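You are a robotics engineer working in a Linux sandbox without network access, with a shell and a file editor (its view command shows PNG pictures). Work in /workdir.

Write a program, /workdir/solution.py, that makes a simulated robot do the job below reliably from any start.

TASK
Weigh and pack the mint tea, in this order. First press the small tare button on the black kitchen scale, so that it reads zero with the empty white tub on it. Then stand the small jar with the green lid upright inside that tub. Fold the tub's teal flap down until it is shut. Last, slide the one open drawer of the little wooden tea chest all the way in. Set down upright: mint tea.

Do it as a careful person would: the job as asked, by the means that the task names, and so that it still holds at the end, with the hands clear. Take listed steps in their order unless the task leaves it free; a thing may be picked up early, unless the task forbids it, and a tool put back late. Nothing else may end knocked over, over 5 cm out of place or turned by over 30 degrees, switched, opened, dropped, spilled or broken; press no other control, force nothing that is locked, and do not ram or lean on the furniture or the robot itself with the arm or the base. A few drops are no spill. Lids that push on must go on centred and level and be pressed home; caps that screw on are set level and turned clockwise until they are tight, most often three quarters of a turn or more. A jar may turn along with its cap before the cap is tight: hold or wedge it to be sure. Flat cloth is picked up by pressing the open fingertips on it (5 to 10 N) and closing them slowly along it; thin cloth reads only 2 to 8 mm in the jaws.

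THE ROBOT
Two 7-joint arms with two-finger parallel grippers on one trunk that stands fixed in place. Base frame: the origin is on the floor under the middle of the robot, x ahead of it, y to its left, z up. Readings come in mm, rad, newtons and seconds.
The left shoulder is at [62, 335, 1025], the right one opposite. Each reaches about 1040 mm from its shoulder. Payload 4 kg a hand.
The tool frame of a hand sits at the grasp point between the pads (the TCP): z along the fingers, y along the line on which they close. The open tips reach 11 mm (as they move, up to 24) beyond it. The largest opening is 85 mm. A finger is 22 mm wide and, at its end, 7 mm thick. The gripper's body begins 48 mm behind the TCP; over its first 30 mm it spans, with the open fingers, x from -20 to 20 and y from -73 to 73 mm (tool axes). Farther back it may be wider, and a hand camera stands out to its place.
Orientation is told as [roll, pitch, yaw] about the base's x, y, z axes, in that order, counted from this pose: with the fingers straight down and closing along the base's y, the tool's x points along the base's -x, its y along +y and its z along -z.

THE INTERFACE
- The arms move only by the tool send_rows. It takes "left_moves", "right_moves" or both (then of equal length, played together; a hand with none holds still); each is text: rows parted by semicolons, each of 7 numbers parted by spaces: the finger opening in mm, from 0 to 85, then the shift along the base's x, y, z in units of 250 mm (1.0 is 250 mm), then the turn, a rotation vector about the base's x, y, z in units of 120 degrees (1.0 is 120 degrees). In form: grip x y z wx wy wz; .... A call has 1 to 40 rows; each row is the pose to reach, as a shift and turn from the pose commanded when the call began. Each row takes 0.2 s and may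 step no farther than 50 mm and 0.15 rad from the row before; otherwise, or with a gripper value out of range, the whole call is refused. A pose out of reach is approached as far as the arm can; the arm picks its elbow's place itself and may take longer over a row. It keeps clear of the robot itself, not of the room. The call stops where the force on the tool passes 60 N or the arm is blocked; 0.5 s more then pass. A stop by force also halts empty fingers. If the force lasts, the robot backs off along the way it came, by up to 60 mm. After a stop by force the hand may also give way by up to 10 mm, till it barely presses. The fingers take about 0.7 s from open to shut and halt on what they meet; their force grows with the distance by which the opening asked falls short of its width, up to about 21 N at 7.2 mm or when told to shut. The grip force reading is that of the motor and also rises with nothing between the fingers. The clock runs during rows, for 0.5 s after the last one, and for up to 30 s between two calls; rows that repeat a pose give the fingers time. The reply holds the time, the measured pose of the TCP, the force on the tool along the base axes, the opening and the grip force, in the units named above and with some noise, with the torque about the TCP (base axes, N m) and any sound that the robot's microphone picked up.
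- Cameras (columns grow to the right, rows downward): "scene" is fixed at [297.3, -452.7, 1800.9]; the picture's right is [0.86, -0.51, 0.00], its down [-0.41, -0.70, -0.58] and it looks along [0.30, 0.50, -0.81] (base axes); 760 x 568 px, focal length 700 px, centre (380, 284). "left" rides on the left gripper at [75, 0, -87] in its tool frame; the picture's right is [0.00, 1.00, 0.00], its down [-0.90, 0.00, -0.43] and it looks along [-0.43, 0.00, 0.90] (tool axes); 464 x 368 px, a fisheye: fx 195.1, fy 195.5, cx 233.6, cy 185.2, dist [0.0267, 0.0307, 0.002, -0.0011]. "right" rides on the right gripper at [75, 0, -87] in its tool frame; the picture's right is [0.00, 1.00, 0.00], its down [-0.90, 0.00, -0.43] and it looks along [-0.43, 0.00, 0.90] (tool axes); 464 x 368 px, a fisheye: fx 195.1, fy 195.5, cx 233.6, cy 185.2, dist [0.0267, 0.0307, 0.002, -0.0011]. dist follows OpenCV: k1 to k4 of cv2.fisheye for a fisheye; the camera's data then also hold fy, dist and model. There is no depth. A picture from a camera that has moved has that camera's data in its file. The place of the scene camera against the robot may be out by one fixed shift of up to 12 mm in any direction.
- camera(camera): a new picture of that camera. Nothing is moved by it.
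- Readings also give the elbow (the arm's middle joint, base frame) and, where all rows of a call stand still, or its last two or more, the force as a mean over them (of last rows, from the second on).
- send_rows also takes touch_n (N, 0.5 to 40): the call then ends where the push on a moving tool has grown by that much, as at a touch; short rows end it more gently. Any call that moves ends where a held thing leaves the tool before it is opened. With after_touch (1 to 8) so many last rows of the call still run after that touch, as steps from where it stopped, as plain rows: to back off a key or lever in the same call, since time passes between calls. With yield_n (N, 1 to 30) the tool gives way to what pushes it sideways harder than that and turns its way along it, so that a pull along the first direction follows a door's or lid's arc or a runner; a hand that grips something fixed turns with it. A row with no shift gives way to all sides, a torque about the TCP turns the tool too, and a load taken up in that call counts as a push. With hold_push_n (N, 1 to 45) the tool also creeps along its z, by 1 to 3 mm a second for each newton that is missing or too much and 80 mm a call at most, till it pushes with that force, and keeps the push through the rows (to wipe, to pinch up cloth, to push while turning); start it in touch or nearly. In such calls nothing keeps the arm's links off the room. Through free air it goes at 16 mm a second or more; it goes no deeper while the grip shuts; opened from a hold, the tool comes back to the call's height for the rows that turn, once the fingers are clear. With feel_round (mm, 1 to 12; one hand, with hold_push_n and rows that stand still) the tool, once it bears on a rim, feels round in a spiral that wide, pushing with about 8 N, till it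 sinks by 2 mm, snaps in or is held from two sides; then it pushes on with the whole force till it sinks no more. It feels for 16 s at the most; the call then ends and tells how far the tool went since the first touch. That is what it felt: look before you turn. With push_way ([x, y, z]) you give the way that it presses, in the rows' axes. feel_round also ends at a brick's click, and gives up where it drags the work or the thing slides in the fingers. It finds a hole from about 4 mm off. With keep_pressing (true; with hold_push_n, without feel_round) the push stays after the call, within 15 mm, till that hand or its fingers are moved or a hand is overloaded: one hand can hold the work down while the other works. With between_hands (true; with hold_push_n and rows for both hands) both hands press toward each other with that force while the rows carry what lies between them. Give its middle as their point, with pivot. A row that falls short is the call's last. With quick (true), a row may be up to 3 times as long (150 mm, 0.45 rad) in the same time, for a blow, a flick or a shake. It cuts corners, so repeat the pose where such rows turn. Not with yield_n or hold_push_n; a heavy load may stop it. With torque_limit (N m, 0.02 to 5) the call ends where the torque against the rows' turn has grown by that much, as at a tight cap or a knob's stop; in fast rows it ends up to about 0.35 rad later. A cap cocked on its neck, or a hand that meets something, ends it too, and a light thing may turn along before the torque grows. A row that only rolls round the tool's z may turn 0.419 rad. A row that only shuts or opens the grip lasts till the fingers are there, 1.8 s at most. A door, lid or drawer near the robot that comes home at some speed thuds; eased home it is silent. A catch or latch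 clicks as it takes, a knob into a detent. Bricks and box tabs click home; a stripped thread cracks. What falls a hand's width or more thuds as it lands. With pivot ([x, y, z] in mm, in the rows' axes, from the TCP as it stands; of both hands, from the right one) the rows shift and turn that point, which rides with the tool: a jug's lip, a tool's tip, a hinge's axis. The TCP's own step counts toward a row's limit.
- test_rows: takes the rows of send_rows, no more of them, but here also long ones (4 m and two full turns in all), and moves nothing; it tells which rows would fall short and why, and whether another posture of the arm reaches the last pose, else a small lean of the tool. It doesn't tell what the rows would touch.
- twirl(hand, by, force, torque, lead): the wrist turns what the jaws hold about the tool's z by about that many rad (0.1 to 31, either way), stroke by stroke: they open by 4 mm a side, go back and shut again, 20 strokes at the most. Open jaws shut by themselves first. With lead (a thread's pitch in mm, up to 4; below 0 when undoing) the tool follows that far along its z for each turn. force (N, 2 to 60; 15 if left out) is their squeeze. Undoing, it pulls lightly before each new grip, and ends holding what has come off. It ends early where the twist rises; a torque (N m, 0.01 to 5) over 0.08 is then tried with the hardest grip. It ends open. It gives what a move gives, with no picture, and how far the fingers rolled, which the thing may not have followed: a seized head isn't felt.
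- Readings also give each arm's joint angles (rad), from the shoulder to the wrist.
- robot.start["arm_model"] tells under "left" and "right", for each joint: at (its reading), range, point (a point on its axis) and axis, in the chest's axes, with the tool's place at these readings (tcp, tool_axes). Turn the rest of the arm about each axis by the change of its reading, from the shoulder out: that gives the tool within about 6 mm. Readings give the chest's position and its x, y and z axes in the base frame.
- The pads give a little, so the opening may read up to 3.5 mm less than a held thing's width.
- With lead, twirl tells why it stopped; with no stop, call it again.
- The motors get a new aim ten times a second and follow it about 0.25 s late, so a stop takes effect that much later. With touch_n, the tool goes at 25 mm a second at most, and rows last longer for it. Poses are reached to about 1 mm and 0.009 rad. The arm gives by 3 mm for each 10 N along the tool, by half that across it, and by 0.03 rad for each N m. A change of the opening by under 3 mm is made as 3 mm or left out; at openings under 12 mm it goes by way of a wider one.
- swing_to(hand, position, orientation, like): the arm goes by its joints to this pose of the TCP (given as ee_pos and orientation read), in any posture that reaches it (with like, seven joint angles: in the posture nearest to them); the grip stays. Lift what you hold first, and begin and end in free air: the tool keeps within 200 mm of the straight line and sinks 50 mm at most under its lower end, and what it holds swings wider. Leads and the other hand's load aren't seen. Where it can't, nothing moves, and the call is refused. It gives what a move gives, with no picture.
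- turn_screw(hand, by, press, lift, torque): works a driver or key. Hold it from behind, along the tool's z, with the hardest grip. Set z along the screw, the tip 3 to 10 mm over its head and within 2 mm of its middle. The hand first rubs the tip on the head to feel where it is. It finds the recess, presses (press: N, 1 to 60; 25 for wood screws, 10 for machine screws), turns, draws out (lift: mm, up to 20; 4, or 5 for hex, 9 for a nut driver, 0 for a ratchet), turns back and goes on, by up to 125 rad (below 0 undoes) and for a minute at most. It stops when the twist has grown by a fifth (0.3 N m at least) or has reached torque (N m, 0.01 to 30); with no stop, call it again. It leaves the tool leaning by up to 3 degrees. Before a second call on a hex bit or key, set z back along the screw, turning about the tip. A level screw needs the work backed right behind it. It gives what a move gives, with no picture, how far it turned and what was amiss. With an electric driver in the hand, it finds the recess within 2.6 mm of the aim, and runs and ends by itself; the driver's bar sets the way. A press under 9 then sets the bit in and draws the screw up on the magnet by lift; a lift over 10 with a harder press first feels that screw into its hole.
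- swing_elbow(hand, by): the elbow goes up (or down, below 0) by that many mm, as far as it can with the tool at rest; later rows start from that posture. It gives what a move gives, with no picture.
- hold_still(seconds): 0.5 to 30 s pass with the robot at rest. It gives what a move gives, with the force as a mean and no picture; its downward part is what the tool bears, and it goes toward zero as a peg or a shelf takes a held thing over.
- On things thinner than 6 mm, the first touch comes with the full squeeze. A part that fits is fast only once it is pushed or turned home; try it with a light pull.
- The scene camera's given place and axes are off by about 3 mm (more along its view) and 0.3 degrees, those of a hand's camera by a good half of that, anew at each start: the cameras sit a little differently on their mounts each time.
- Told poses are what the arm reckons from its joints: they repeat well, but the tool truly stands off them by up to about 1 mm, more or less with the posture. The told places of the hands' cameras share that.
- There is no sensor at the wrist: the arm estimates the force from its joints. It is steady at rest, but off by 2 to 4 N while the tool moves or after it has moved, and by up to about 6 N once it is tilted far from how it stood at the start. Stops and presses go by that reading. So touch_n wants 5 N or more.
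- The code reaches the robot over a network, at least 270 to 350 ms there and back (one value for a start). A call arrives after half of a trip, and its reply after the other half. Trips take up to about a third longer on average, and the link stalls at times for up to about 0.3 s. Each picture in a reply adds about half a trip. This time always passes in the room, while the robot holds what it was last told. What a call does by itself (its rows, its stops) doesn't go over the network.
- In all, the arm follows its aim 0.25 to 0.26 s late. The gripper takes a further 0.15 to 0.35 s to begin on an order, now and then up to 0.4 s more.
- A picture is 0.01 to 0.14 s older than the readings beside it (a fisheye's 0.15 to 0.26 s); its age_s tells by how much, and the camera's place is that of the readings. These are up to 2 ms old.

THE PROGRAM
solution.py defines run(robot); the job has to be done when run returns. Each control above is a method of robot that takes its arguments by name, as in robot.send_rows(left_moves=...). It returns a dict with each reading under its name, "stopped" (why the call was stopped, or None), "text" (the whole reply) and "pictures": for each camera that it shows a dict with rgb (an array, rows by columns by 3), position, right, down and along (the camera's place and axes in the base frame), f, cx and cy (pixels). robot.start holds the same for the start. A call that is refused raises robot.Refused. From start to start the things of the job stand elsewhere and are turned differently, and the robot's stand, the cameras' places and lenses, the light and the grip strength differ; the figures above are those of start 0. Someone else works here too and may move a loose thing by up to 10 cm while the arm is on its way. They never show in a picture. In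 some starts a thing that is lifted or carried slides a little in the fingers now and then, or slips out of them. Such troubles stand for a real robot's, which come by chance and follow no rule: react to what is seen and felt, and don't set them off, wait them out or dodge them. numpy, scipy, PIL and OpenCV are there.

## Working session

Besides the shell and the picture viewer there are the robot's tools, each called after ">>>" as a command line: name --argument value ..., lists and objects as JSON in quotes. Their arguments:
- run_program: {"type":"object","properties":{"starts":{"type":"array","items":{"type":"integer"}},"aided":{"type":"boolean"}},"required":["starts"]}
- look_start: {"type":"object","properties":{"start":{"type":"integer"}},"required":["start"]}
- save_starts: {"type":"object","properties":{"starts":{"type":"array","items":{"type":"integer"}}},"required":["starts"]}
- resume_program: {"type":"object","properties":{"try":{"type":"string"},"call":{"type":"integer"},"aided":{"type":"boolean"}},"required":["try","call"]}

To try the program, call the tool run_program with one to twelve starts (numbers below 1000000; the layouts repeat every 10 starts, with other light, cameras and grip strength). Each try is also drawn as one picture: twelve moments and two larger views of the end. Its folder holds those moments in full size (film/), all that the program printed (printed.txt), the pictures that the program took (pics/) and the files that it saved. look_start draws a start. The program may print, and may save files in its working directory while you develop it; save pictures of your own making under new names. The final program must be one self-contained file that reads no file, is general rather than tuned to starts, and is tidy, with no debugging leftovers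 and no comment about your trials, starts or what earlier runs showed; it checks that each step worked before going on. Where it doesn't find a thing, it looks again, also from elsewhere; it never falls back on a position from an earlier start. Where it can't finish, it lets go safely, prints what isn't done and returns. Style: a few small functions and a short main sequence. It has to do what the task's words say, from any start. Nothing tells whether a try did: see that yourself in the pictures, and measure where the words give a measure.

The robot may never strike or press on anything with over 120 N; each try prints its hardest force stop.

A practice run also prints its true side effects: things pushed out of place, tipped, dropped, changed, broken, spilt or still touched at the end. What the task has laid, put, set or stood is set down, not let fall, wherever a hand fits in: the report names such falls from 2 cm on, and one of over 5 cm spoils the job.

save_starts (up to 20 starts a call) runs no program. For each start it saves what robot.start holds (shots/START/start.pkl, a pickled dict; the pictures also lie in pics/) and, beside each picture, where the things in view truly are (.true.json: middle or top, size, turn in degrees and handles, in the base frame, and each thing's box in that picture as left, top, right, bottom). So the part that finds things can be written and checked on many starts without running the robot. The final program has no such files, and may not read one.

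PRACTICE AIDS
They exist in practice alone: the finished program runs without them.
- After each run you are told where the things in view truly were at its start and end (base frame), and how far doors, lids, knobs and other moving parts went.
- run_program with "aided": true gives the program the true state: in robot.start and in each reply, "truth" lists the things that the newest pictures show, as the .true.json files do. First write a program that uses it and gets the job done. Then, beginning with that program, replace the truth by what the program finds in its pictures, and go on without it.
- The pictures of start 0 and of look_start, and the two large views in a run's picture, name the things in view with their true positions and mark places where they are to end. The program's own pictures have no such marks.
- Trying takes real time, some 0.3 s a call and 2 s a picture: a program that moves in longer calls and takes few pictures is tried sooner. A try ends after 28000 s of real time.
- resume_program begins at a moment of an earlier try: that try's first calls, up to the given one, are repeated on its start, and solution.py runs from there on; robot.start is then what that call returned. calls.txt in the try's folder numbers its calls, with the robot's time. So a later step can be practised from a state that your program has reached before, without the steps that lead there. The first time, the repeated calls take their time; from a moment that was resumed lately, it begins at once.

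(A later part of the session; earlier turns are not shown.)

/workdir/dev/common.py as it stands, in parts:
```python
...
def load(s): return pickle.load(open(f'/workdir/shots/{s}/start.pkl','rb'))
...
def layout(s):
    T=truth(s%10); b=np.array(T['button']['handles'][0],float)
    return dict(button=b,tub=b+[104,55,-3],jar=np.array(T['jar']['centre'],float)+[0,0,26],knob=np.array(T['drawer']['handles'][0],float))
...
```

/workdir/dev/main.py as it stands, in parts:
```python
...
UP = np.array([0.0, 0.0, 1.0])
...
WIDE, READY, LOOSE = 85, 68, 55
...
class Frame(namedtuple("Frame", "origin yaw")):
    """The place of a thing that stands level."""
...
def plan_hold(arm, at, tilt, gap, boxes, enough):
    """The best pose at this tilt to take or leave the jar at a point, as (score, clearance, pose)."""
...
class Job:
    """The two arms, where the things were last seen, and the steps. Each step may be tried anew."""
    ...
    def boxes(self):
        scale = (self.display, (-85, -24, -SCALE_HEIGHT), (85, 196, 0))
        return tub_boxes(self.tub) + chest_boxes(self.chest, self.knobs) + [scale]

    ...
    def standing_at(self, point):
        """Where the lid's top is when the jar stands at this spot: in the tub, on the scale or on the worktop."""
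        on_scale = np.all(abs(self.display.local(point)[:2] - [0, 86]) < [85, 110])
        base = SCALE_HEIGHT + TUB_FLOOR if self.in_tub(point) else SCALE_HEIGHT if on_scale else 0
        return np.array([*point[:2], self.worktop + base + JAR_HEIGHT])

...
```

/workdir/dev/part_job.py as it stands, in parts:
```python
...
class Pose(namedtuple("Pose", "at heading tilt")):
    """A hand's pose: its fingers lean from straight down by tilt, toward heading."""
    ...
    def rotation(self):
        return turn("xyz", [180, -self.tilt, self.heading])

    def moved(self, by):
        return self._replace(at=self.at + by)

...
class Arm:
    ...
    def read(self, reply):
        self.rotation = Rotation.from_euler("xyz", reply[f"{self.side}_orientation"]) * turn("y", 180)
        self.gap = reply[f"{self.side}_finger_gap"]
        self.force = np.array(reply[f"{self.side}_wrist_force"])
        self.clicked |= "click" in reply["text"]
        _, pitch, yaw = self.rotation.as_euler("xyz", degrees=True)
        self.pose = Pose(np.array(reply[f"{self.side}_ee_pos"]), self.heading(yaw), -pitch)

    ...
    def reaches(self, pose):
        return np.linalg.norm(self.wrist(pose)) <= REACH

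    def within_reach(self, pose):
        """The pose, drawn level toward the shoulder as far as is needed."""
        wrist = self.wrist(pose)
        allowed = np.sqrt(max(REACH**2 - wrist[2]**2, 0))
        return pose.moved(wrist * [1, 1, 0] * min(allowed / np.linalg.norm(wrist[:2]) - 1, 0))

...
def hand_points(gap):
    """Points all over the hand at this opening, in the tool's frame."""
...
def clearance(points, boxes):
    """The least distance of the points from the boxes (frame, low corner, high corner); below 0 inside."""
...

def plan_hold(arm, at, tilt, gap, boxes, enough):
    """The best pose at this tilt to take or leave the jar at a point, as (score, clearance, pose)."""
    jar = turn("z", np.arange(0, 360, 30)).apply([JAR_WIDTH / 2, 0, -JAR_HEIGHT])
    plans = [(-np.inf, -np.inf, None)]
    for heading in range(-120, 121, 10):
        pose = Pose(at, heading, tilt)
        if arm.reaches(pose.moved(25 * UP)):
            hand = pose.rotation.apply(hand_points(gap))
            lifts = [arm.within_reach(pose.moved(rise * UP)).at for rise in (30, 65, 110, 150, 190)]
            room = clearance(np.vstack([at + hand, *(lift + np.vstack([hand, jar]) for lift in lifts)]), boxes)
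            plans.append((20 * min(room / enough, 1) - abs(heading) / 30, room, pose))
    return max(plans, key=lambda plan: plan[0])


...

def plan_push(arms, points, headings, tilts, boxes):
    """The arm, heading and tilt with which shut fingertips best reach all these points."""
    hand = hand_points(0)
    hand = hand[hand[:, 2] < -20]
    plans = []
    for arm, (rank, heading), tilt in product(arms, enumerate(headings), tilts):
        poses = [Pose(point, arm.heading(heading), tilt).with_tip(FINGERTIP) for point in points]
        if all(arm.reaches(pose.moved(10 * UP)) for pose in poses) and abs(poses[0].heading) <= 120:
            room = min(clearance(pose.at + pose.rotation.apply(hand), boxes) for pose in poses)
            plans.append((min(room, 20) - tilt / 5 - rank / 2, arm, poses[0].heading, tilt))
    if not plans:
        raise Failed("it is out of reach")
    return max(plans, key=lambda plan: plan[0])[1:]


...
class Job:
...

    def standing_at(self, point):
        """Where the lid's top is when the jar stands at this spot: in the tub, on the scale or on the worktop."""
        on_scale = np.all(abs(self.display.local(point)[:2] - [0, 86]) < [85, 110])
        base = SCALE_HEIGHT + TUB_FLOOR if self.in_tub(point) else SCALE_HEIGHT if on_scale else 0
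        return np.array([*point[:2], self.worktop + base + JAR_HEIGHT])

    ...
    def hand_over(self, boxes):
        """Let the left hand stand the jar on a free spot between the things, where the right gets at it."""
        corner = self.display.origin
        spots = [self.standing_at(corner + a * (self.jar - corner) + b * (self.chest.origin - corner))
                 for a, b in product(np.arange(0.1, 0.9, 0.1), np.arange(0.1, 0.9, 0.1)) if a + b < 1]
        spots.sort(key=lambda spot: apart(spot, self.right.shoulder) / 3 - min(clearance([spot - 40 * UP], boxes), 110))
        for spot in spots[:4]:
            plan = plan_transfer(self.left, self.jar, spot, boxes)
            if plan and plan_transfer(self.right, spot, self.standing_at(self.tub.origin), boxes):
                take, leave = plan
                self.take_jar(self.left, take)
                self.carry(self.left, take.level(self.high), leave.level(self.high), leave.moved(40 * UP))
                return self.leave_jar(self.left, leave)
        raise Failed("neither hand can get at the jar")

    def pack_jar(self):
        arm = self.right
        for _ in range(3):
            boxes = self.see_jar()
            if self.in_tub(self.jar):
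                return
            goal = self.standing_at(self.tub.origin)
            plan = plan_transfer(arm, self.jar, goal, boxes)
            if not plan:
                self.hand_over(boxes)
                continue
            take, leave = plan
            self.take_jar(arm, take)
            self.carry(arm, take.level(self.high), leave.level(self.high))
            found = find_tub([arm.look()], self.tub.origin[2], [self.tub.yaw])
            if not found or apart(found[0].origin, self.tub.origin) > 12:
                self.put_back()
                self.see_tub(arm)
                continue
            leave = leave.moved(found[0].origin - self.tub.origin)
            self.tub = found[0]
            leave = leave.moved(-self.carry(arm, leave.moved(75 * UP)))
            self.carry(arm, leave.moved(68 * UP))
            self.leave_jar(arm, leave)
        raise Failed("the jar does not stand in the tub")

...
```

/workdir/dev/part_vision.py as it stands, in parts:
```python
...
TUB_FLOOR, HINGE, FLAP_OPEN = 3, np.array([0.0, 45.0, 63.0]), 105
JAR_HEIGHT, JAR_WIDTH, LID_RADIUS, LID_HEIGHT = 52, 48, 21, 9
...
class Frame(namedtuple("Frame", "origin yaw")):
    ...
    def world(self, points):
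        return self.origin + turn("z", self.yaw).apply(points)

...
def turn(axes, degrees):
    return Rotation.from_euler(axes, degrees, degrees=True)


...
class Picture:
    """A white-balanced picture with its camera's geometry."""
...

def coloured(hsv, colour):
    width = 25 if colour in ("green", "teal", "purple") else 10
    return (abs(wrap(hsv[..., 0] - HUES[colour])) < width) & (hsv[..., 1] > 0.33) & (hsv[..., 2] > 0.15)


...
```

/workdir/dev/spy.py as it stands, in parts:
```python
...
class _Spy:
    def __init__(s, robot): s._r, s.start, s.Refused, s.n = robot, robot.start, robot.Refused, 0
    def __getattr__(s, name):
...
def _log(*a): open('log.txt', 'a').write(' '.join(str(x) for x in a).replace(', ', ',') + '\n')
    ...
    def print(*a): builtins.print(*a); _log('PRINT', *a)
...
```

```bash
cd /workdir/dev; cat > a.py <<'E'
from common import *
import time
from main import *
np.set_printoptions(precision=1,suppress=True,linewidth=200)
class Rb: pass
for s in (2,4):
    Y=layout(s); rb=Rb(); rb.start=load(s); J=Job(rb); J.tub=Frame(Y['tub'],0); J.display=Frame(Y['button']+[0,55,-3],270); J.chest=Frame(Y['knob']+[115,0,-31],0); J.knobs={'green':115}
    print(s,Y,J.right.shoulder)
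    for tilt in range(20,65,5):
      for depth in (-2,3):
        a=plan_hold(J.right,Y['jar']-depth*UP,tilt,READY,J.boxes(),18); b=plan_hold(J.right,J.standing_at(J.tub.origin)-depth*UP,tilt,LOOSE,J.boxes(),7)
        print(tilt,depth,round(a[1],1),a[2] and a[2].heading,'|',round(b[1],1),b[2] and b[2].heading)
E
python a.py
```

```text
2 {'button': array([644.,  -9., 961.]), 'tub': array([748.,  46., 958.]), 'jar': array([571., 374., 992.]), 'knob': array([830., 150., 971.])} [  62.9 -334.5 1024.8]
20 -2 -inf None | -inf None
20 3 -inf None | -inf None
25 -2 -inf None | -6.8 30
25 3 -inf None | -3.5 40
30 -2 -inf None | 3.6 60
30 3 -inf None | 0.4 50
35 -2 -inf None | 1.3 50
35 3 -inf None | 0.0 50
40 -2 174.9 50 | -0.2 50
40 3 175.1 40 | -1.1 40
45 -2 178.7 30 | 1.6 80
45 3 177.2 30 | -0.8 50
50 -2 184.9 20 | 1.2 80
50 3 183.5 20 | -1.0 50
55 -2 183.8 20 | -0.9 50
55 3 182.6 20 | -1.2 50
60 -2 182.8 20 | -0.9 60
60 3 181.6 20 | -1.2 50
4 {'button': array([ 594., -225.,  961.]), 'tub': array([ 698., -170.,  958.]), 'jar': array([767.,  48., 992.]), 'knob': array([780., 100., 971.])} [  63.6 -333.9 1024.9]
20 -2 -inf None | 1.6 50
20 3 -inf None | -0.5 50
25 -2 -inf None | 8.9 80
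25 3 -inf None | 5.5 90
30 -2 2.1 10 | 7.3 80
30 3 2.0 0 | 5.1 80
35 -2 2.0 0 | 8.0 90
35 3 2.0 0 | 3.0 90
40 -2 2.0 0 | 5.8 90
40 3 2.0 0 | 0.8 80
45 -2 2.0 0 | 3.6 90
45 3 2.0 0 | -0.8 50
50 -2 2.0 0 | 1.4 90
50 3 2.0 0 | -1.0 50
55 -2 2.0 0 | -0.9 50
55 3 2.0 0 | -1.2 50
60 -2 2.0 0 | -0.9 60
60 3 2.0 0 | -1.2 50
```

```bash
cd /workdir/dev; cat > a.py <<'E'
from common import *
import time
from main import *
np.set_printoptions(precision=1,suppress=True,linewidth=200)
class Rb: pass
for s in (2,1,6,9,0):
    Y=layout(s); rb=Rb(); rb.start=load(s); J=Job(rb); J.tub=Frame(Y['tub'],0); J.display=Frame(Y['button']+[0,55,-3],270); J.chest=Frame(Y['knob']+[115,0,-31],0); J.knobs={'green':115}
    print(s)
    for tilt in range(20,50,5):
      out=[]
      for depth in (-2,3,7):
        best=max(((plan_hold(J.right,J.standing_at(J.tub.origin)+[dx,dy,-depth],tilt,LOOSE,J.boxes(),70)[1:],dx,dy) for dx in (-14,-7,0,7,14) for dy in (-6,0,6)),key=lambda p:p[0][0])
        out.append(f"d{depth}: {best[0][0]:5.1f} h{best[0][1] and best[0][1].heading} {best[1:]}")
      print(tilt,' | '.join(out))
E
time python a.py
```

```text
2
20 d-2:  -inf hNone (-14, -6) | d3:  -inf hNone (-14, -6) | d7:  -inf hNone (-14, -6)
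25 d-2:  -1.1 h50 (-14, 0) | d3:  -1.2 h40 (-14, -6) | d7:  -0.0 h50 (-7, 0)
30 d-2:   3.6 h60 (0, 0) | d3:   0.4 h50 (-7, 0) | d7:  -1.4 h50 (14, 6)
35 d-2:   2.4 h70 (0, 6) | d3:   2.4 h70 (0, 6) | d7:  -1.1 h40 (-7, 0)
40 d-2:  -0.7 h40 (-7, 0) | d3:  -1.1 h40 (0, 0) | d7:  -1.4 h40 (-14, 0)
45 d-2:   3.6 h80 (0, 6) | d3:  -1.4 h40 (-14, 0) | d7:  -1.4 h40 (-14, 0)
1
20 d-2:   1.6 h50 (-7, 0) | d3:  -0.5 h50 (-7, 0) | d7:  -3.8 h0 (-14, -6)
25 d-2:  10.2 h90 (0, 0) | d3:   7.0 h90 (0, -6) | d7:  -0.0 h50 (-7, 0)
30 d-2:  10.1 h90 (0, 0) | d3:   5.1 h80 (0, 0) | d7:  -3.8 h0 (-14, -6)
35 d-2:   8.0 h90 (0, 0) | d3:   2.4 h70 (0, 6) | d7:  -1.1 h40 (-7, 0)
40 d-2:   5.8 h90 (0, 0) | d3:  -1.1 h40 (0, 0) | d7:  -1.4 h40 (-14, 0)
45 d-2:   3.6 h80 (0, 6) | d3:  -1.4 h40 (-14, 0) | d7:  -1.4 h40 (-14, 0)
6
20 d-2:  -3.8 h0 (-14, -6) | d3:  -3.8 h0 (-14, -6) | d7:  -3.8 h0 (-14, -6)
25 d-2:   3.2 h50 (-7, 0) | d3:   0.9 h50 (-7, 0) | d7:  -0.0 h50 (-7, 0)
30 d-2:   3.6 h60 (0, 0) | d3:   0.4 h50 (-7, 0) | d7:  -3.8 h0 (-14, -6)
35 d-2:   1.3 h50 (-7, 0) | d3:  -1.1 h40 (-7, 0) | d7:  -1.1 h40 (-7, 0)
40 d-2:  -0.7 h40 (-7, 0) | d3:  -1.1 h40 (0, 0) | d7:  -1.4 h40 (-14, 0)
45 d-2:  -1.1 h40 (-7, 0) | d3:  -1.4 h40 (-14, 0) | d7:  -1.4 h40 (-14, 0)
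9
20 d-2:   1.6 h50 (-7, 0) | d3:  -0.5 h50 (-7, 0) | d7:  -3.8 h0 (-14, -6)
25 d-2:   5.9 h70 (0, -6) | d3:   0.9 h50 (-7, 0) | d7:  -0.0 h50 (-7, 0)
30 d-2:   3.6 h60 (0, 0) | d3:   3.3 h70 (0, 6) | d7:  -3.8 h0 (-14, -6)
35 d-2:   6.6 h80 (0, 6) | d3:   2.4 h70 (0, 6) | d7:  -1.1 h40 (-7, 0)
40 d-2:   5.8 h80 (0, 6) | d3:  -1.1 h40 (0, 0) | d7:  -1.4 h40 (-14, 0)
45 d-2:   3.6 h80 (0, 6) | d3:  -1.4 h40 (-14, 0) | d7:  -1.4 h40 (-14, 0)
0
20 d-2:   1.6 h50 (-7, 0) | d3:  -0.5 h50 (-7, 0) | d7:  -3.8 h0 (-14, -6)
25 d-2:  10.2 h90 (0, 0) | d3:   7.0 h90 (0, -6) | d7:  -0.0 h50 (-7, 0)
30 d-2:  10.1 h90 (0, 0) | d3:   5.1 h80 (0, 0) | d7:  -3.8 h0 (-14, -6)
35 d-2:   8.0 h90 (0, 0) | d3:   2.4 h70 (0, 6) | d7:  -1.1 h40 (-7, 0)
40 d-2:   5.8 h90 (0, 0) | d3:  -1.1 h40 (0, 0) | d7:  -1.4 h40 (-14, 0)
45 d-2:   3.6 h80 (0, 6) | d3:  -1.4 h40 (-14, 0) | d7:  -1.4 h40 (-14, 0)
real	0m35.115s
user	0m34.878s
sys	0m0.364s
```

```bash
cd /workdir/dev; python - <<'E'
s=open('part_job.py').read()
old=s[s.index('def plan_hold'):s.index('def plan_push')]
new='''def plan_hold(arm, points, tilt, gap, boxes, enough):
    """The best pose at this tilt to take or leave the jar at one of the points, as (score, clearance, pose)."""
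    jar = turn("z", np.arange(0, 360, 30)).apply([LID_RADIUS, 0, -JAR_HEIGHT])
    plans = [(-np.inf, -np.inf, None)]
    for (rank, at), heading in product(enumerate(points), range(-120, 121, 10)):
        pose = Pose(at, heading, tilt)
        if arm.reaches(pose.moved(25 * UP)):
            hand = pose.rotation.apply(hand_points(gap))
            lifts = np.array([arm.within_reach(pose.moved(rise * UP)).at for rise in (30, 65, 110, 150, 190)])
            if clearance(np.vstack(lifts[:, None] + jar), boxes) > 0:
                room = clearance(np.vstack([at + hand, *lifts[:, None] + hand]), boxes)
                plans.append((20 * min(room / enough, 1) - abs(heading) / 30 - 2 * rank, room, pose))
    return max(plans, key=lambda plan: plan[0])


def plan_transfer(arm, lid, goals, boxes):
    """The poses to take the jar with its lid at one point and leave it at a goal; None if there are none.

    Both have the same tilt, so that the jar stays upright. A deep, upright grip is preferred.
    """
    plans = []
    for tilt, depth in product(range(20, 50, 5), (-2, 3)):
        take, take_room, take_pose = plan_hold(arm, [lid - depth * UP], tilt, READY, boxes, 18)
        if take_room > 5:
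            leave, leave_room, leave_pose = plan_hold(arm, goals - depth * UP, tilt, LOOSE, boxes, 7)
            if leave_room > 2:
                plans.append((take + leave + depth / 2 - tilt / 8, take_pose, leave_pose))
    return max(plans, key=lambda plan: plan[0])[1:] if plans else None


'''
s=s.replace(old,new)
s=s.replace('''    def standing_at(self, point):''','''    def tub_goals(self):
        """Where the lid's top may end: in the tub's middle, or a little toward the hinge."""
        return self.tub.world([[0, y, TUB_FLOOR + JAR_HEIGHT] for y in (0, 6)])

    def standing_at(self, point):''')
s=s.replace('plan_transfer(self.left, self.jar, spot, boxes)','plan_transfer(self.left, self.jar, spot[None], boxes)')
s=s.replace('plan_transfer(self.right, spot, self.standing_at(self.tub.origin), boxes)','plan_transfer(self.right, spot, self.tub_goals(), boxes)')
s=s.replace('''            goal = self.standing_at(self.tub.origin)
            plan = plan_transfer(arm, self.jar, goal, boxes)''','''            plan = plan_transfer(arm, self.jar, self.tub_goals(), boxes)''')
open('part_job.py','w').write(s)
E
cat > build.sh <<'E'
cd /workdir/dev; cat part_vision.py part_job.py > main.py
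case "$1" in final) cp main.py ../solution.py;; *) cat main.py spy.py $1 > ../solution.py;; esac
python -m py_compile ../solution.py; rm -rf ../__pycache__
E
bash build.sh
cat > a.py <<'E'
from common import *
import time
from main import *
np.set_printoptions(precision=1,suppress=True,linewidth=200)
class Rb: pass
for s in range(10):
    Y=layout(s); rb=Rb(); rb.start=load(s); J=Job(rb); J.tub=Frame(Y['tub'],0); J.display=Frame(Y['button']+[0,55,-3],270); J.chest=Frame(Y['knob']+[115,0,-31],0); J.knobs={'green':115}
    t=time.time(); p=plan_transfer(J.right,Y['jar'],J.tub_goals(),J.boxes()); t=time.time()-t
    print(s,round(t,1),p and [(q.at,q.heading,q.tilt) for q in p])
E
python a.py
```

```text
0 0.9 [(array([662., 151., 994.]), 10, 25), (array([ 593., -180., 1015.]), 80, 25)]
1 0.2 [(array([766., 144., 994.]), 10, 40), (array([ 698.,  -72., 1015.]), 90, 40)]
2 0.1 [(array([571., 374., 994.]), 30, 45), (array([ 748.,   52., 1015.]), 80, 45)]
3 0.4 [(array([767.,   3., 994.]), 0, 30), (array([ 642., -130., 1015.]), 80, 30)]
4 0.5 [(array([767.,  48., 994.]), 40, 30), (array([ 698., -170., 1015.]), 80, 30)]
5 0.8 [(array([544., -51., 994.]), 0, 25), (array([ 731., -130., 1015.]), 80, 25)]
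6 0.6 [(array([566., 130., 994.]), 0, 30), (array([ 801., -180., 1015.]), 60, 30)]
7 0.6 [(array([714., 127., 994.]), 10, 30), (array([ 615., -130., 1015.]), 80, 30)]
8 0.9 [(array([521., 224., 994.]), 0, 25), (array([ 616., -130., 1015.]), 80, 25)]
9 0.7 [(array([561., 119., 994.]), 0, 25), (array([ 748., -107., 1015.]), 70, 25)]
```

>>> run_program --starts '[10,11,12]' --aided true

```text
start 10: the program crashed; ended at 24 s after 5 calls; force stops 0; side effects: none; picture: runs/006_start10/film.png
truly, at the start (base frame, mm): kitchen scale tare button middle [489.0, -235.0, 959.0], slid to -0.0 (shut 0.0, open 2.0); mint tea jar middle [662.0, 151.0, 966.0], turned -62.0 degrees; dummy keeper tub top [593.0, -180.0, 961.0], turned 0.0 degrees; dummy keeper lid middle [593.0, -122.0, 1071.0], turned to 105.0 degrees (shut 0.0, open 105.0); mint tea drawer middle [846.0, 50.0, 972.0], slid to 115.0 (shut 0.0, open 115.0); dummy keeper tub middle [593.0, -180.0, 988.0], turned 0.0 degrees; kitchen scale middle [575.0, -180.0, 949.0], turned -90.0 degrees
truly, at the end (base frame, mm): kitchen scale tare button middle [489.0, -235.0, 959.0], slid to -0.0 (shut 0.0, open 2.0); mint tea jar middle [662.0, 151.0, 966.0], turned -62.0 degrees; dummy keeper tub top [593.0, -180.0, 961.0], turned 0.0 degrees; dummy keeper lid middle [593.0, -122.0, 1071.0], turned to 105.0 degrees (shut 0.0, open 105.0); mint tea drawer middle [846.0, 50.0, 972.0], slid to 115.0 (shut 0.0, open 115.0); dummy keeper tub middle [593.0, -180.0, 988.0], turned 0.0 degrees; kitchen scale middle [575.0, -180.0, 949.0], turned -90.0 degrees; mango baby food middle [716.0, 316.0, 995.0], turned -18.0 degrees; baby jar carousel middle [740.0, 390.0, 969.0], turned to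 -0.0 degrees (shut 0.0, open 360.0); plum baby food middle [803.0, 436.0, 995.0], turned 126.0 degrees; parsnip baby food middle [803.0, 344.0, 995.0], turned 54.0 degrees
truly, parts that move: kitchen scale tare button slides from 0 (shut) to 2 (open) mm: -0 at the start, -0 to -0 on the way, -0 at the end; dummy keeper lid turns from 0 (shut) to 105 (open) degrees: 105 at the start, 105 to 105 on the way, 105 at the end; mint tea drawer slides from 0 (shut) to 115 (open) mm: 115 at the start, 115 to 115 on the way, 115 at the end; baby jar carousel turns from 0 (shut) to 360 (open) degrees: -0 at the start, -0 to -0 on the way, -0 at the end
Traceback (most recent call last):
  File "solution.py", line 806, in run
    _run(_Spy(robot))
    ~~~~^^^^^^^^^^^^^
  File "solution.py", line 776, in run
    while steps and job.attempt(*steps[0][1:]):
                    ~~~~~~~~~~~^^^^^^^^^^^^^^^
  File "solution.py", line 760, in attempt
    step()
    ~~~~^^
  File "solution.py", line 533, in survey
    for pictures in self.overviews():
                    ~~~~~~~~~~~~~~^^
  File "solution.py", line 519, in overviews
    yield [self.right.look(), self.left.look(), Picture(self.robot.camera(camera="scene")["pictures"]["scene"])]
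           ~~~~~~~~~~~~~~~^^
  File "solution.py", line 360, in look
    reply = self.robot.camera(camera=self.side)
  File "solution.py", line 797, in call
    h = Rotation.from_euler('xyz', r[side + '_orientation']) * turn('y', 180); e = h.as_euler('xyz', degrees=True)
                                   ~^^^^^^^^^^^^^^^^^^^^^^^
KeyError: 'right_orientation'

start 11: the program crashed; ended at 24 s after 5 calls; force stops 0; side effects: none; picture: runs/006_start11/film.png
truly, at the start (base frame, mm): kitchen scale tare button middle [594.0, -127.0, 959.0], slid to -0.0 (shut 0.0, open 2.0); mint tea jar middle [766.0, 144.0, 966.0], turned 147.0 degrees; dummy keeper tub top [698.0, -72.0, 961.0], turned 0.0 degrees; dummy keeper lid middle [698.0, -14.0, 1071.0], turned to 105.0 degrees (shut 0.0, open 105.0); mint tea drawer middle [846.0, 50.0, 972.0], slid to 115.0 (shut 0.0, open 115.0); dummy keeper tub middle [698.0, -72.0, 988.0], turned 0.0 degrees
truly, at the end (base frame, mm): kitchen scale tare button middle [594.0, -127.0, 959.0], slid to -0.0 (shut 0.0, open 2.0); mint tea jar middle [766.0, 144.0, 966.0], turned 147.0 degrees; dummy keeper tub top [698.0, -72.0, 961.0], turned 0.0 degrees; dummy keeper lid middle [698.0, -14.0, 1071.0], turned to 105.0 degrees (shut 0.0, open 105.0); mint tea drawer middle [846.0, 50.0, 972.0], slid to 115.0 (shut 0.0, open 115.0); dummy keeper tub middle [698.0, -72.0, 988.0], turned 0.0 degrees; mango baby food middle [716.0, 316.0, 995.0], turned -18.0 degrees; kitchen scale middle [680.0, -72.0, 949.0], turned -90.0 degrees; baby jar carousel middle [740.0, 390.0, 969.0], turned to -0.0 degrees (shut 0.0, open 360.0); plum baby food middle [803.0, 436.0, 995.0], turned 126.0 degrees; parsnip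 baby food middle [803.0, 344.0, 995.0], turned 54.0 degrees
truly, parts that move: kitchen scale tare button slides from 0 (shut) to 2 (open) mm: -0 at the start, -0 to -0 on the way, -0 at the end; dummy keeper lid turns from 0 (shut) to 105 (open) degrees: 105 at the start, 105 to 105 on the way, 105 at the end; mint tea drawer slides from 0 (shut) to 115 (open) mm: 115 at the start, 115 to 115 on the way, 115 at the end; baby jar carousel turns from 0 (shut) to 360 (open) degrees: -0 at the start, -0 to -0 on the way, -0 at the end
Traceback (most recent call last):
  File "solution.py", line 806, in run
    _run(_Spy(robot))
    ~~~~^^^^^^^^^^^^^
  File "solution.py", line 776, in run
    while steps and job.attempt(*steps[0][1:]):
                    ~~~~~~~~~~~^^^^^^^^^^^^^^^
  File "solution.py", line 760, in attempt
    step()
    ~~~~^^
  File "solution.py", line 533, in survey
    for pictures in self.overviews():
                    ~~~~~~~~~~~~~~^^
  File "solution.py", line 519, in overviews
    yield [self.right.look(), self.left.look(), Picture(self.robot.camera(camera="scene")["pictures"]["scene"])]
           ~~~~~~~~~~~~~~~^^
  File "solution.py", line 360, in look
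    reply = self.robot.camera(camera=self.side)
  File "solution.py", line 797, in call
    h = Rotation.from_euler('xyz', r[side + '_orientation']) * turn('y', 180); e = h.as_euler('xyz', degrees=True)
                                   ~^^^^^^^^^^^^^^^^^^^^^^^
KeyError: 'right_orientation'

start 12: the program crashed; ended at 24 s after 5 calls; force stops 0; side effects: none; picture: runs/006_start12/film.png
truly, at the start (base frame, mm): kitchen scale tare button middle [644.0, -9.0, 959.0], slid to -0.0 (shut 0.0, open 2.0); mint tea jar middle [571.0, 374.0, 966.0], turned 58.0 degrees; dummy keeper tub top [748.0, 46.0, 961.0], turned 0.0 degrees; dummy keeper lid middle [748.0, 104.0, 1071.0], turned to 105.0 degrees (shut 0.0, open 105.0); mint tea drawer middle [896.0, 150.0, 972.0], slid to 115.0 (shut 0.0, open 115.0)
truly, at the end (base frame, mm): kitchen scale tare button middle [644.0, -9.0, 959.0], slid to -0.0 (shut 0.0, open 2.0); mint tea jar middle [571.0, 374.0, 966.0], turned 58.0 degrees; dummy keeper tub top [748.0, 46.0, 961.0], turned 0.0 degrees; dummy keeper lid middle [748.0, 104.0, 1071.0], turned to 105.0 degrees (shut 0.0, open 105.0); mint tea drawer middle [896.0, 150.0, 972.0], slid to 115.0 (shut 0.0, open 115.0); mango baby food middle [766.0, 416.0, 995.0], turned -18.0 degrees; dummy keeper tub middle [748.0, 46.0, 988.0], turned 0.0 degrees; baby jar carousel middle [790.0, 490.0, 969.0], turned to -0.0 degrees (shut 0.0, open 360.0); kitchen scale middle [730.0, 46.0, 949.0], turned -90.0 degrees
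truly, parts that move: kitchen scale tare button slides from 0 (shut) to 2 (open) mm: -0 at the start, -0 to -0 on the way, -0 at the end; dummy keeper lid turns from 0 (shut) to 105 (open) degrees: 105 at the start, 105 to 105 on the way, 105 at the end; mint tea drawer slides from 0 (shut) to 115 (open) mm: 115 at the start, 115 to 115 on the way, 115 at the end; baby jar carousel turns from 0 (shut) to 360 (open) degrees: -0 at the start, -0 to -0 on the way, -0 at the end
Traceback (most recent call last):
  File "solution.py", line 806, in run
    _run(_Spy(robot))
    ~~~~^^^^^^^^^^^^^
  File "solution.py", line 776, in run
    while steps and job.attempt(*steps[0][1:]):
                    ~~~~~~~~~~~^^^^^^^^^^^^^^^
  File "solution.py", line 760, in attempt
    step()
    ~~~~^^
  File "solution.py", line 533, in survey
    for pictures in self.overviews():
                    ~~~~~~~~~~~~~~^^
  File "solution.py", line 519, in overviews
    yield [self.right.look(), self.left.look(), Picture(self.robot.camera(camera="scene")["pictures"]["scene"])]
           ~~~~~~~~~~~~~~~^^
  File "solution.py", line 360, in look
    reply = self.robot.camera(camera=self.side)
  File "solution.py", line 797, in call
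    h = Rotation.from_euler('xyz', r[side + '_orientation']) * turn('y', 180); e = h.as_euler('xyz', degrees=True)
                                   ~^^^^^^^^^^^^^^^^^^^^^^^
KeyError: 'right_orientation'
```

```bash
cd /workdir/dev; python - <<'E'
s=open('part_job.py').read()
s=s.replace('''        reply = self.robot.camera(camera=self.side)
        self.read(reply)
        return Picture(reply["pictures"][self.side])
''','''        return photo(self.robot, self.side)
''')
s=s.replace('Picture(self.robot.camera(camera="scene")["pictures"]["scene"])','photo(self.robot, "scene")')
open('part_job.py','w').write(s)
s=open('part_vision.py').read()
s=s.replace('''def coloured(hsv''','''def photo(robot, camera):
    return Picture(robot.camera(camera=camera)["pictures"][camera])


def coloured(hsv''')
open('part_vision.py','w').write(s)
s=open('spy.py').read()
s=s.replace('''            h = Rotation''','''            if name == 'camera':
                s.pics += 1; _log(s.n, 'PIC', s.pics, kw['camera'], '<'.join(c for c in chain if c not in ('photo', 'look', 'call')), tr); return r
            h = Rotation''').replace("s.n = robot, robot.start, robot.Refused, 0","s.n, s.pics = robot, robot.start, robot.Refused, 0, 0")
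open('spy.py','w').write(s)
E
bash build.sh; cat ../runs/006_start10/log.txt; ls ../runs/006_start10/pics; cat ../runs/006_start10/calls.txt | cut -c1-200
```

```text
1 8.7 move<overviews<survey l [422.3,345.9,1227.5] h-53 t33 F [-3.3,0.8,-1.7] g 85.1  
2 11.7 move<overviews<survey l [439.5,399.7,1226.8] h-20 t42 F [-2.8,1.4,-2.7] g 85.1  
3 20.5 move<overviews<survey r [413.7,-161.9,1227.2] h53 t33 F [2.7,-0.8,0.6] g 85.1  
4 23.4 move<overviews<survey r [440.0,-149.6,1228.1] h20 t42 F [2.4,-1.2,1.2] g 85.1  
000_left.json
000_left.png
000_right.json
000_right.png
000_scene.json
000_scene.png
007_right.json
007_right.png
1 8.7 s send_rows
2 11.7 s send_rows
3 20.5 s send_rows
4 23.4 s send_rows
5 23.7 s camera
```

>>> run_program --starts '[10]' --aided true

```text
start 10: the program crashed; ended at 28 s after 9 calls; force stops 0; side effects: none; picture: runs/007_start10/film.png
truly, at the start (base frame, mm): kitchen scale tare button middle [489.0, -235.0, 959.0], slid to -0.0 (shut 0.0, open 2.0); mint tea jar middle [662.0, 151.0, 966.0], turned -62.0 degrees; dummy keeper tub top [593.0, -180.0, 961.0], turned 0.0 degrees; dummy keeper lid middle [593.0, -122.0, 1071.0], turned to 105.0 degrees (shut 0.0, open 105.0); mint tea drawer middle [846.0, 50.0, 972.0], slid to 115.0 (shut 0.0, open 115.0); dummy keeper tub middle [593.0, -180.0, 988.0], turned 0.0 degrees; kitchen scale middle [575.0, -180.0, 949.0], turned -90.0 degrees
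truly, at the end (base frame, mm): kitchen scale tare button middle [489.0, -235.0, 959.0], slid to -0.0 (shut 0.0, open 2.0); mint tea jar middle [662.0, 151.0, 966.0], turned -62.0 degrees; dummy keeper tub top [593.0, -180.0, 961.0], turned 0.0 degrees; dummy keeper lid middle [593.0, -122.0, 1071.0], turned to 105.0 degrees (shut 0.0, open 105.0); mint tea drawer middle [846.0, 50.0, 972.0], slid to 115.0 (shut 0.0, open 115.0); dummy keeper tub middle [593.0, -180.0, 988.0], turned 0.0 degrees; kitchen scale middle [575.0, -180.0, 949.0], turned -90.0 degrees; used tea mug middle [795.0, -317.0, 986.0], turned -90.0 degrees; mango baby food middle [716.0, 316.0, 995.0], turned -18.0 degrees; baby jar carousel middle [740.0, 390.0, 969.0], turned to -0.0 degrees (shut 0.0, open 360.0); used beaker middle [795.0, -450.0, 985.0], turned -90.0 degrees; plum baby food middle [803.0, 436.0, 995.0], turned 126.0 degrees; parsnip baby food middle [803.0, 344.0, 995.0], turned 54.0 degrees
truly, parts that move: kitchen scale tare button slides from 0 (shut) to 2 (open) mm: -0 at the start, -0 to -0 on the way, -0 at the end; dummy keeper lid turns from 0 (shut) to 105 (open) degrees: 105 at the start, 105 to 105 on the way, 105 at the end; mint tea drawer slides from 0 (shut) to 115 (open) mm: 115 at the start, 115 to 115 on the way, 115 at the end; baby jar carousel turns from 0 (shut) to 360 (open) degrees: -0 at the start, -0 to -0 on the way, -0 at the end
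Traceback (most recent call last):
  File "solution.py", line 810, in run
    _run(_Spy(robot))
    ~~~~^^^^^^^^^^^^^
  File "solution.py", line 778, in run
    while steps and job.attempt(*steps[0][1:]):
                    ~~~~~~~~~~~^^^^^^^^^^^^^^^
  File "solution.py", line 762, in attempt
    step()
    ~~~~^^
  File "solution.py", line 564, in tare
    arm, *lean = plan_push([arm], [button], (20, 0, 40, -20, 60), (25, 30, 35, 40, 45), self.boxes())
                                                                                        ~~~~~~~~~~^^
  File "solution.py", line 480, in boxes
    return tub_boxes(self.tub) + chest_boxes(self.chest, self.knobs) + [scale]
                                 ~~~~~~~~~~~^^^^^^^^^^^^^^^^^^^^^^^^
  File "solution.py", line 407, in chest_boxes
    boxes += [((-out - 9, y - 9, 0), (0, y + 9, z + 9)), ((-out + 10, y - 49, 0), (0, y + 49, z + 50))] * (out > 10)
             ~~~~~~~~~~~~~~~~~~~~~~~~~~~~~~~~~~~~~~~~~~~~~~~~~~~~~~~~~~~~~~~~~~~~~~~~~~~~~~~~~~~~~~~~~~~^~~~~~~~~~~~
TypeError: can't multiply sequence by non-int of type 'numpy.bool'
```

```bash
cd /workdir/dev; python - <<'E'
s=open('part_job.py').read()
s=s.replace('''        boxes += [((-out - 9, y - 9, 0), (0, y + 9, z + 9)), ((-out + 10, y - 49, 0), (0, y + 49, z + 50))] * (out > 10)
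''','''        if out > 10:
            boxes += [((-out - 9, y - 9, 0), (0, y + 9, z + 9)), ((-out + 10, y - 49, 0), (0, y + 49, z + 50))]
''')
open('part_job.py','w').write(s)
E
bash build.sh
```

```text
(no output)
```

>>> run_program --starts '[10]' --aided true

```text
start 10: the program ran to its end; ended at 198 s after 105 calls; force stops 0; side effects: none; picture: runs/008_start10/film.png
truly, at the start (base frame, mm): kitchen scale tare button middle [489.0, -235.0, 959.0], slid to -0.0 (shut 0.0, open 2.0); mint tea jar middle [662.0, 151.0, 966.0], turned -62.0 degrees; dummy keeper tub top [593.0, -180.0, 961.0], turned 0.0 degrees; dummy keeper lid middle [593.0, -122.0, 1071.0], turned to 105.0 degrees (shut 0.0, open 105.0); mint tea drawer middle [846.0, 50.0, 972.0], slid to 115.0 (shut 0.0, open 115.0); dummy keeper tub middle [593.0, -180.0, 988.0], turned 0.0 degrees; kitchen scale middle [575.0, -180.0, 949.0], turned -90.0 degrees
truly, at the end (base frame, mm): kitchen scale tare button middle [489.0, -235.0, 959.0], slid to -0.0 (shut 0.0, open 2.0); mint tea jar middle [592.0, -179.0, 988.0], turned 5.0 degrees; dummy keeper tub top [593.0, -180.0, 961.0], turned 0.0 degrees; dummy keeper lid middle [593.0, -186.0, 1021.0], turned to -0.0 degrees (shut 0.0, open 105.0); mint tea drawer middle [846.0, 50.0, 972.0], slid to 115.0 (shut 0.0, open 115.0); dummy keeper tub middle [593.0, -180.0, 988.0], turned 0.0 degrees; kitchen scale middle [575.0, -180.0, 949.0], turned -90.0 degrees; mango baby food middle [716.0, 316.0, 995.0], turned -18.0 degrees; baby jar carousel middle [740.0, 390.0, 969.0], turned to -0.0 degrees (shut 0.0, open 360.0)
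truly, parts that move: kitchen scale tare button slides from 0 (shut) to 2 (open) mm: -0 at the start, -0 to 1.5 on the way, -0 at the end; dummy keeper lid turns from 0 (shut) to 105 (open) degrees: 105 at the start, -0 to 105 on the way, -0 at the end; mint tea drawer slides from 0 (shut) to 115 (open) mm: 115 at the start, 115 to 115 on the way, 115 at the end; baby jar carousel turns from 0 (shut) to 360 (open) degrees: -0 at the start, -0 to -0 on the way, -0 at the end; fennel tea drawer slides from 0 (shut) to 115 (open) mm: 0 at the start, 0 to 0 on the way, 0 at the end; rooibos tea drawer slides from 0 (shut) to 115 (open) mm: 0 at the start, 0 to 0 on the way, 0 at the end; berry tea drawer slides from 0 (shut) to 115 (open) mm: 0 at the start, 0 to 0 on the way, 0 at the end; vegetable top drawer slides from 0 (shut) to 420 (open) mm: 0 at the start, 0 to 0 on the way, 0 at the end
shut_flap: the flap has not caught
shut_flap: the flap has not caught
shut_flap: the flap has not caught
Not done: shut the flap, shut the drawer
```

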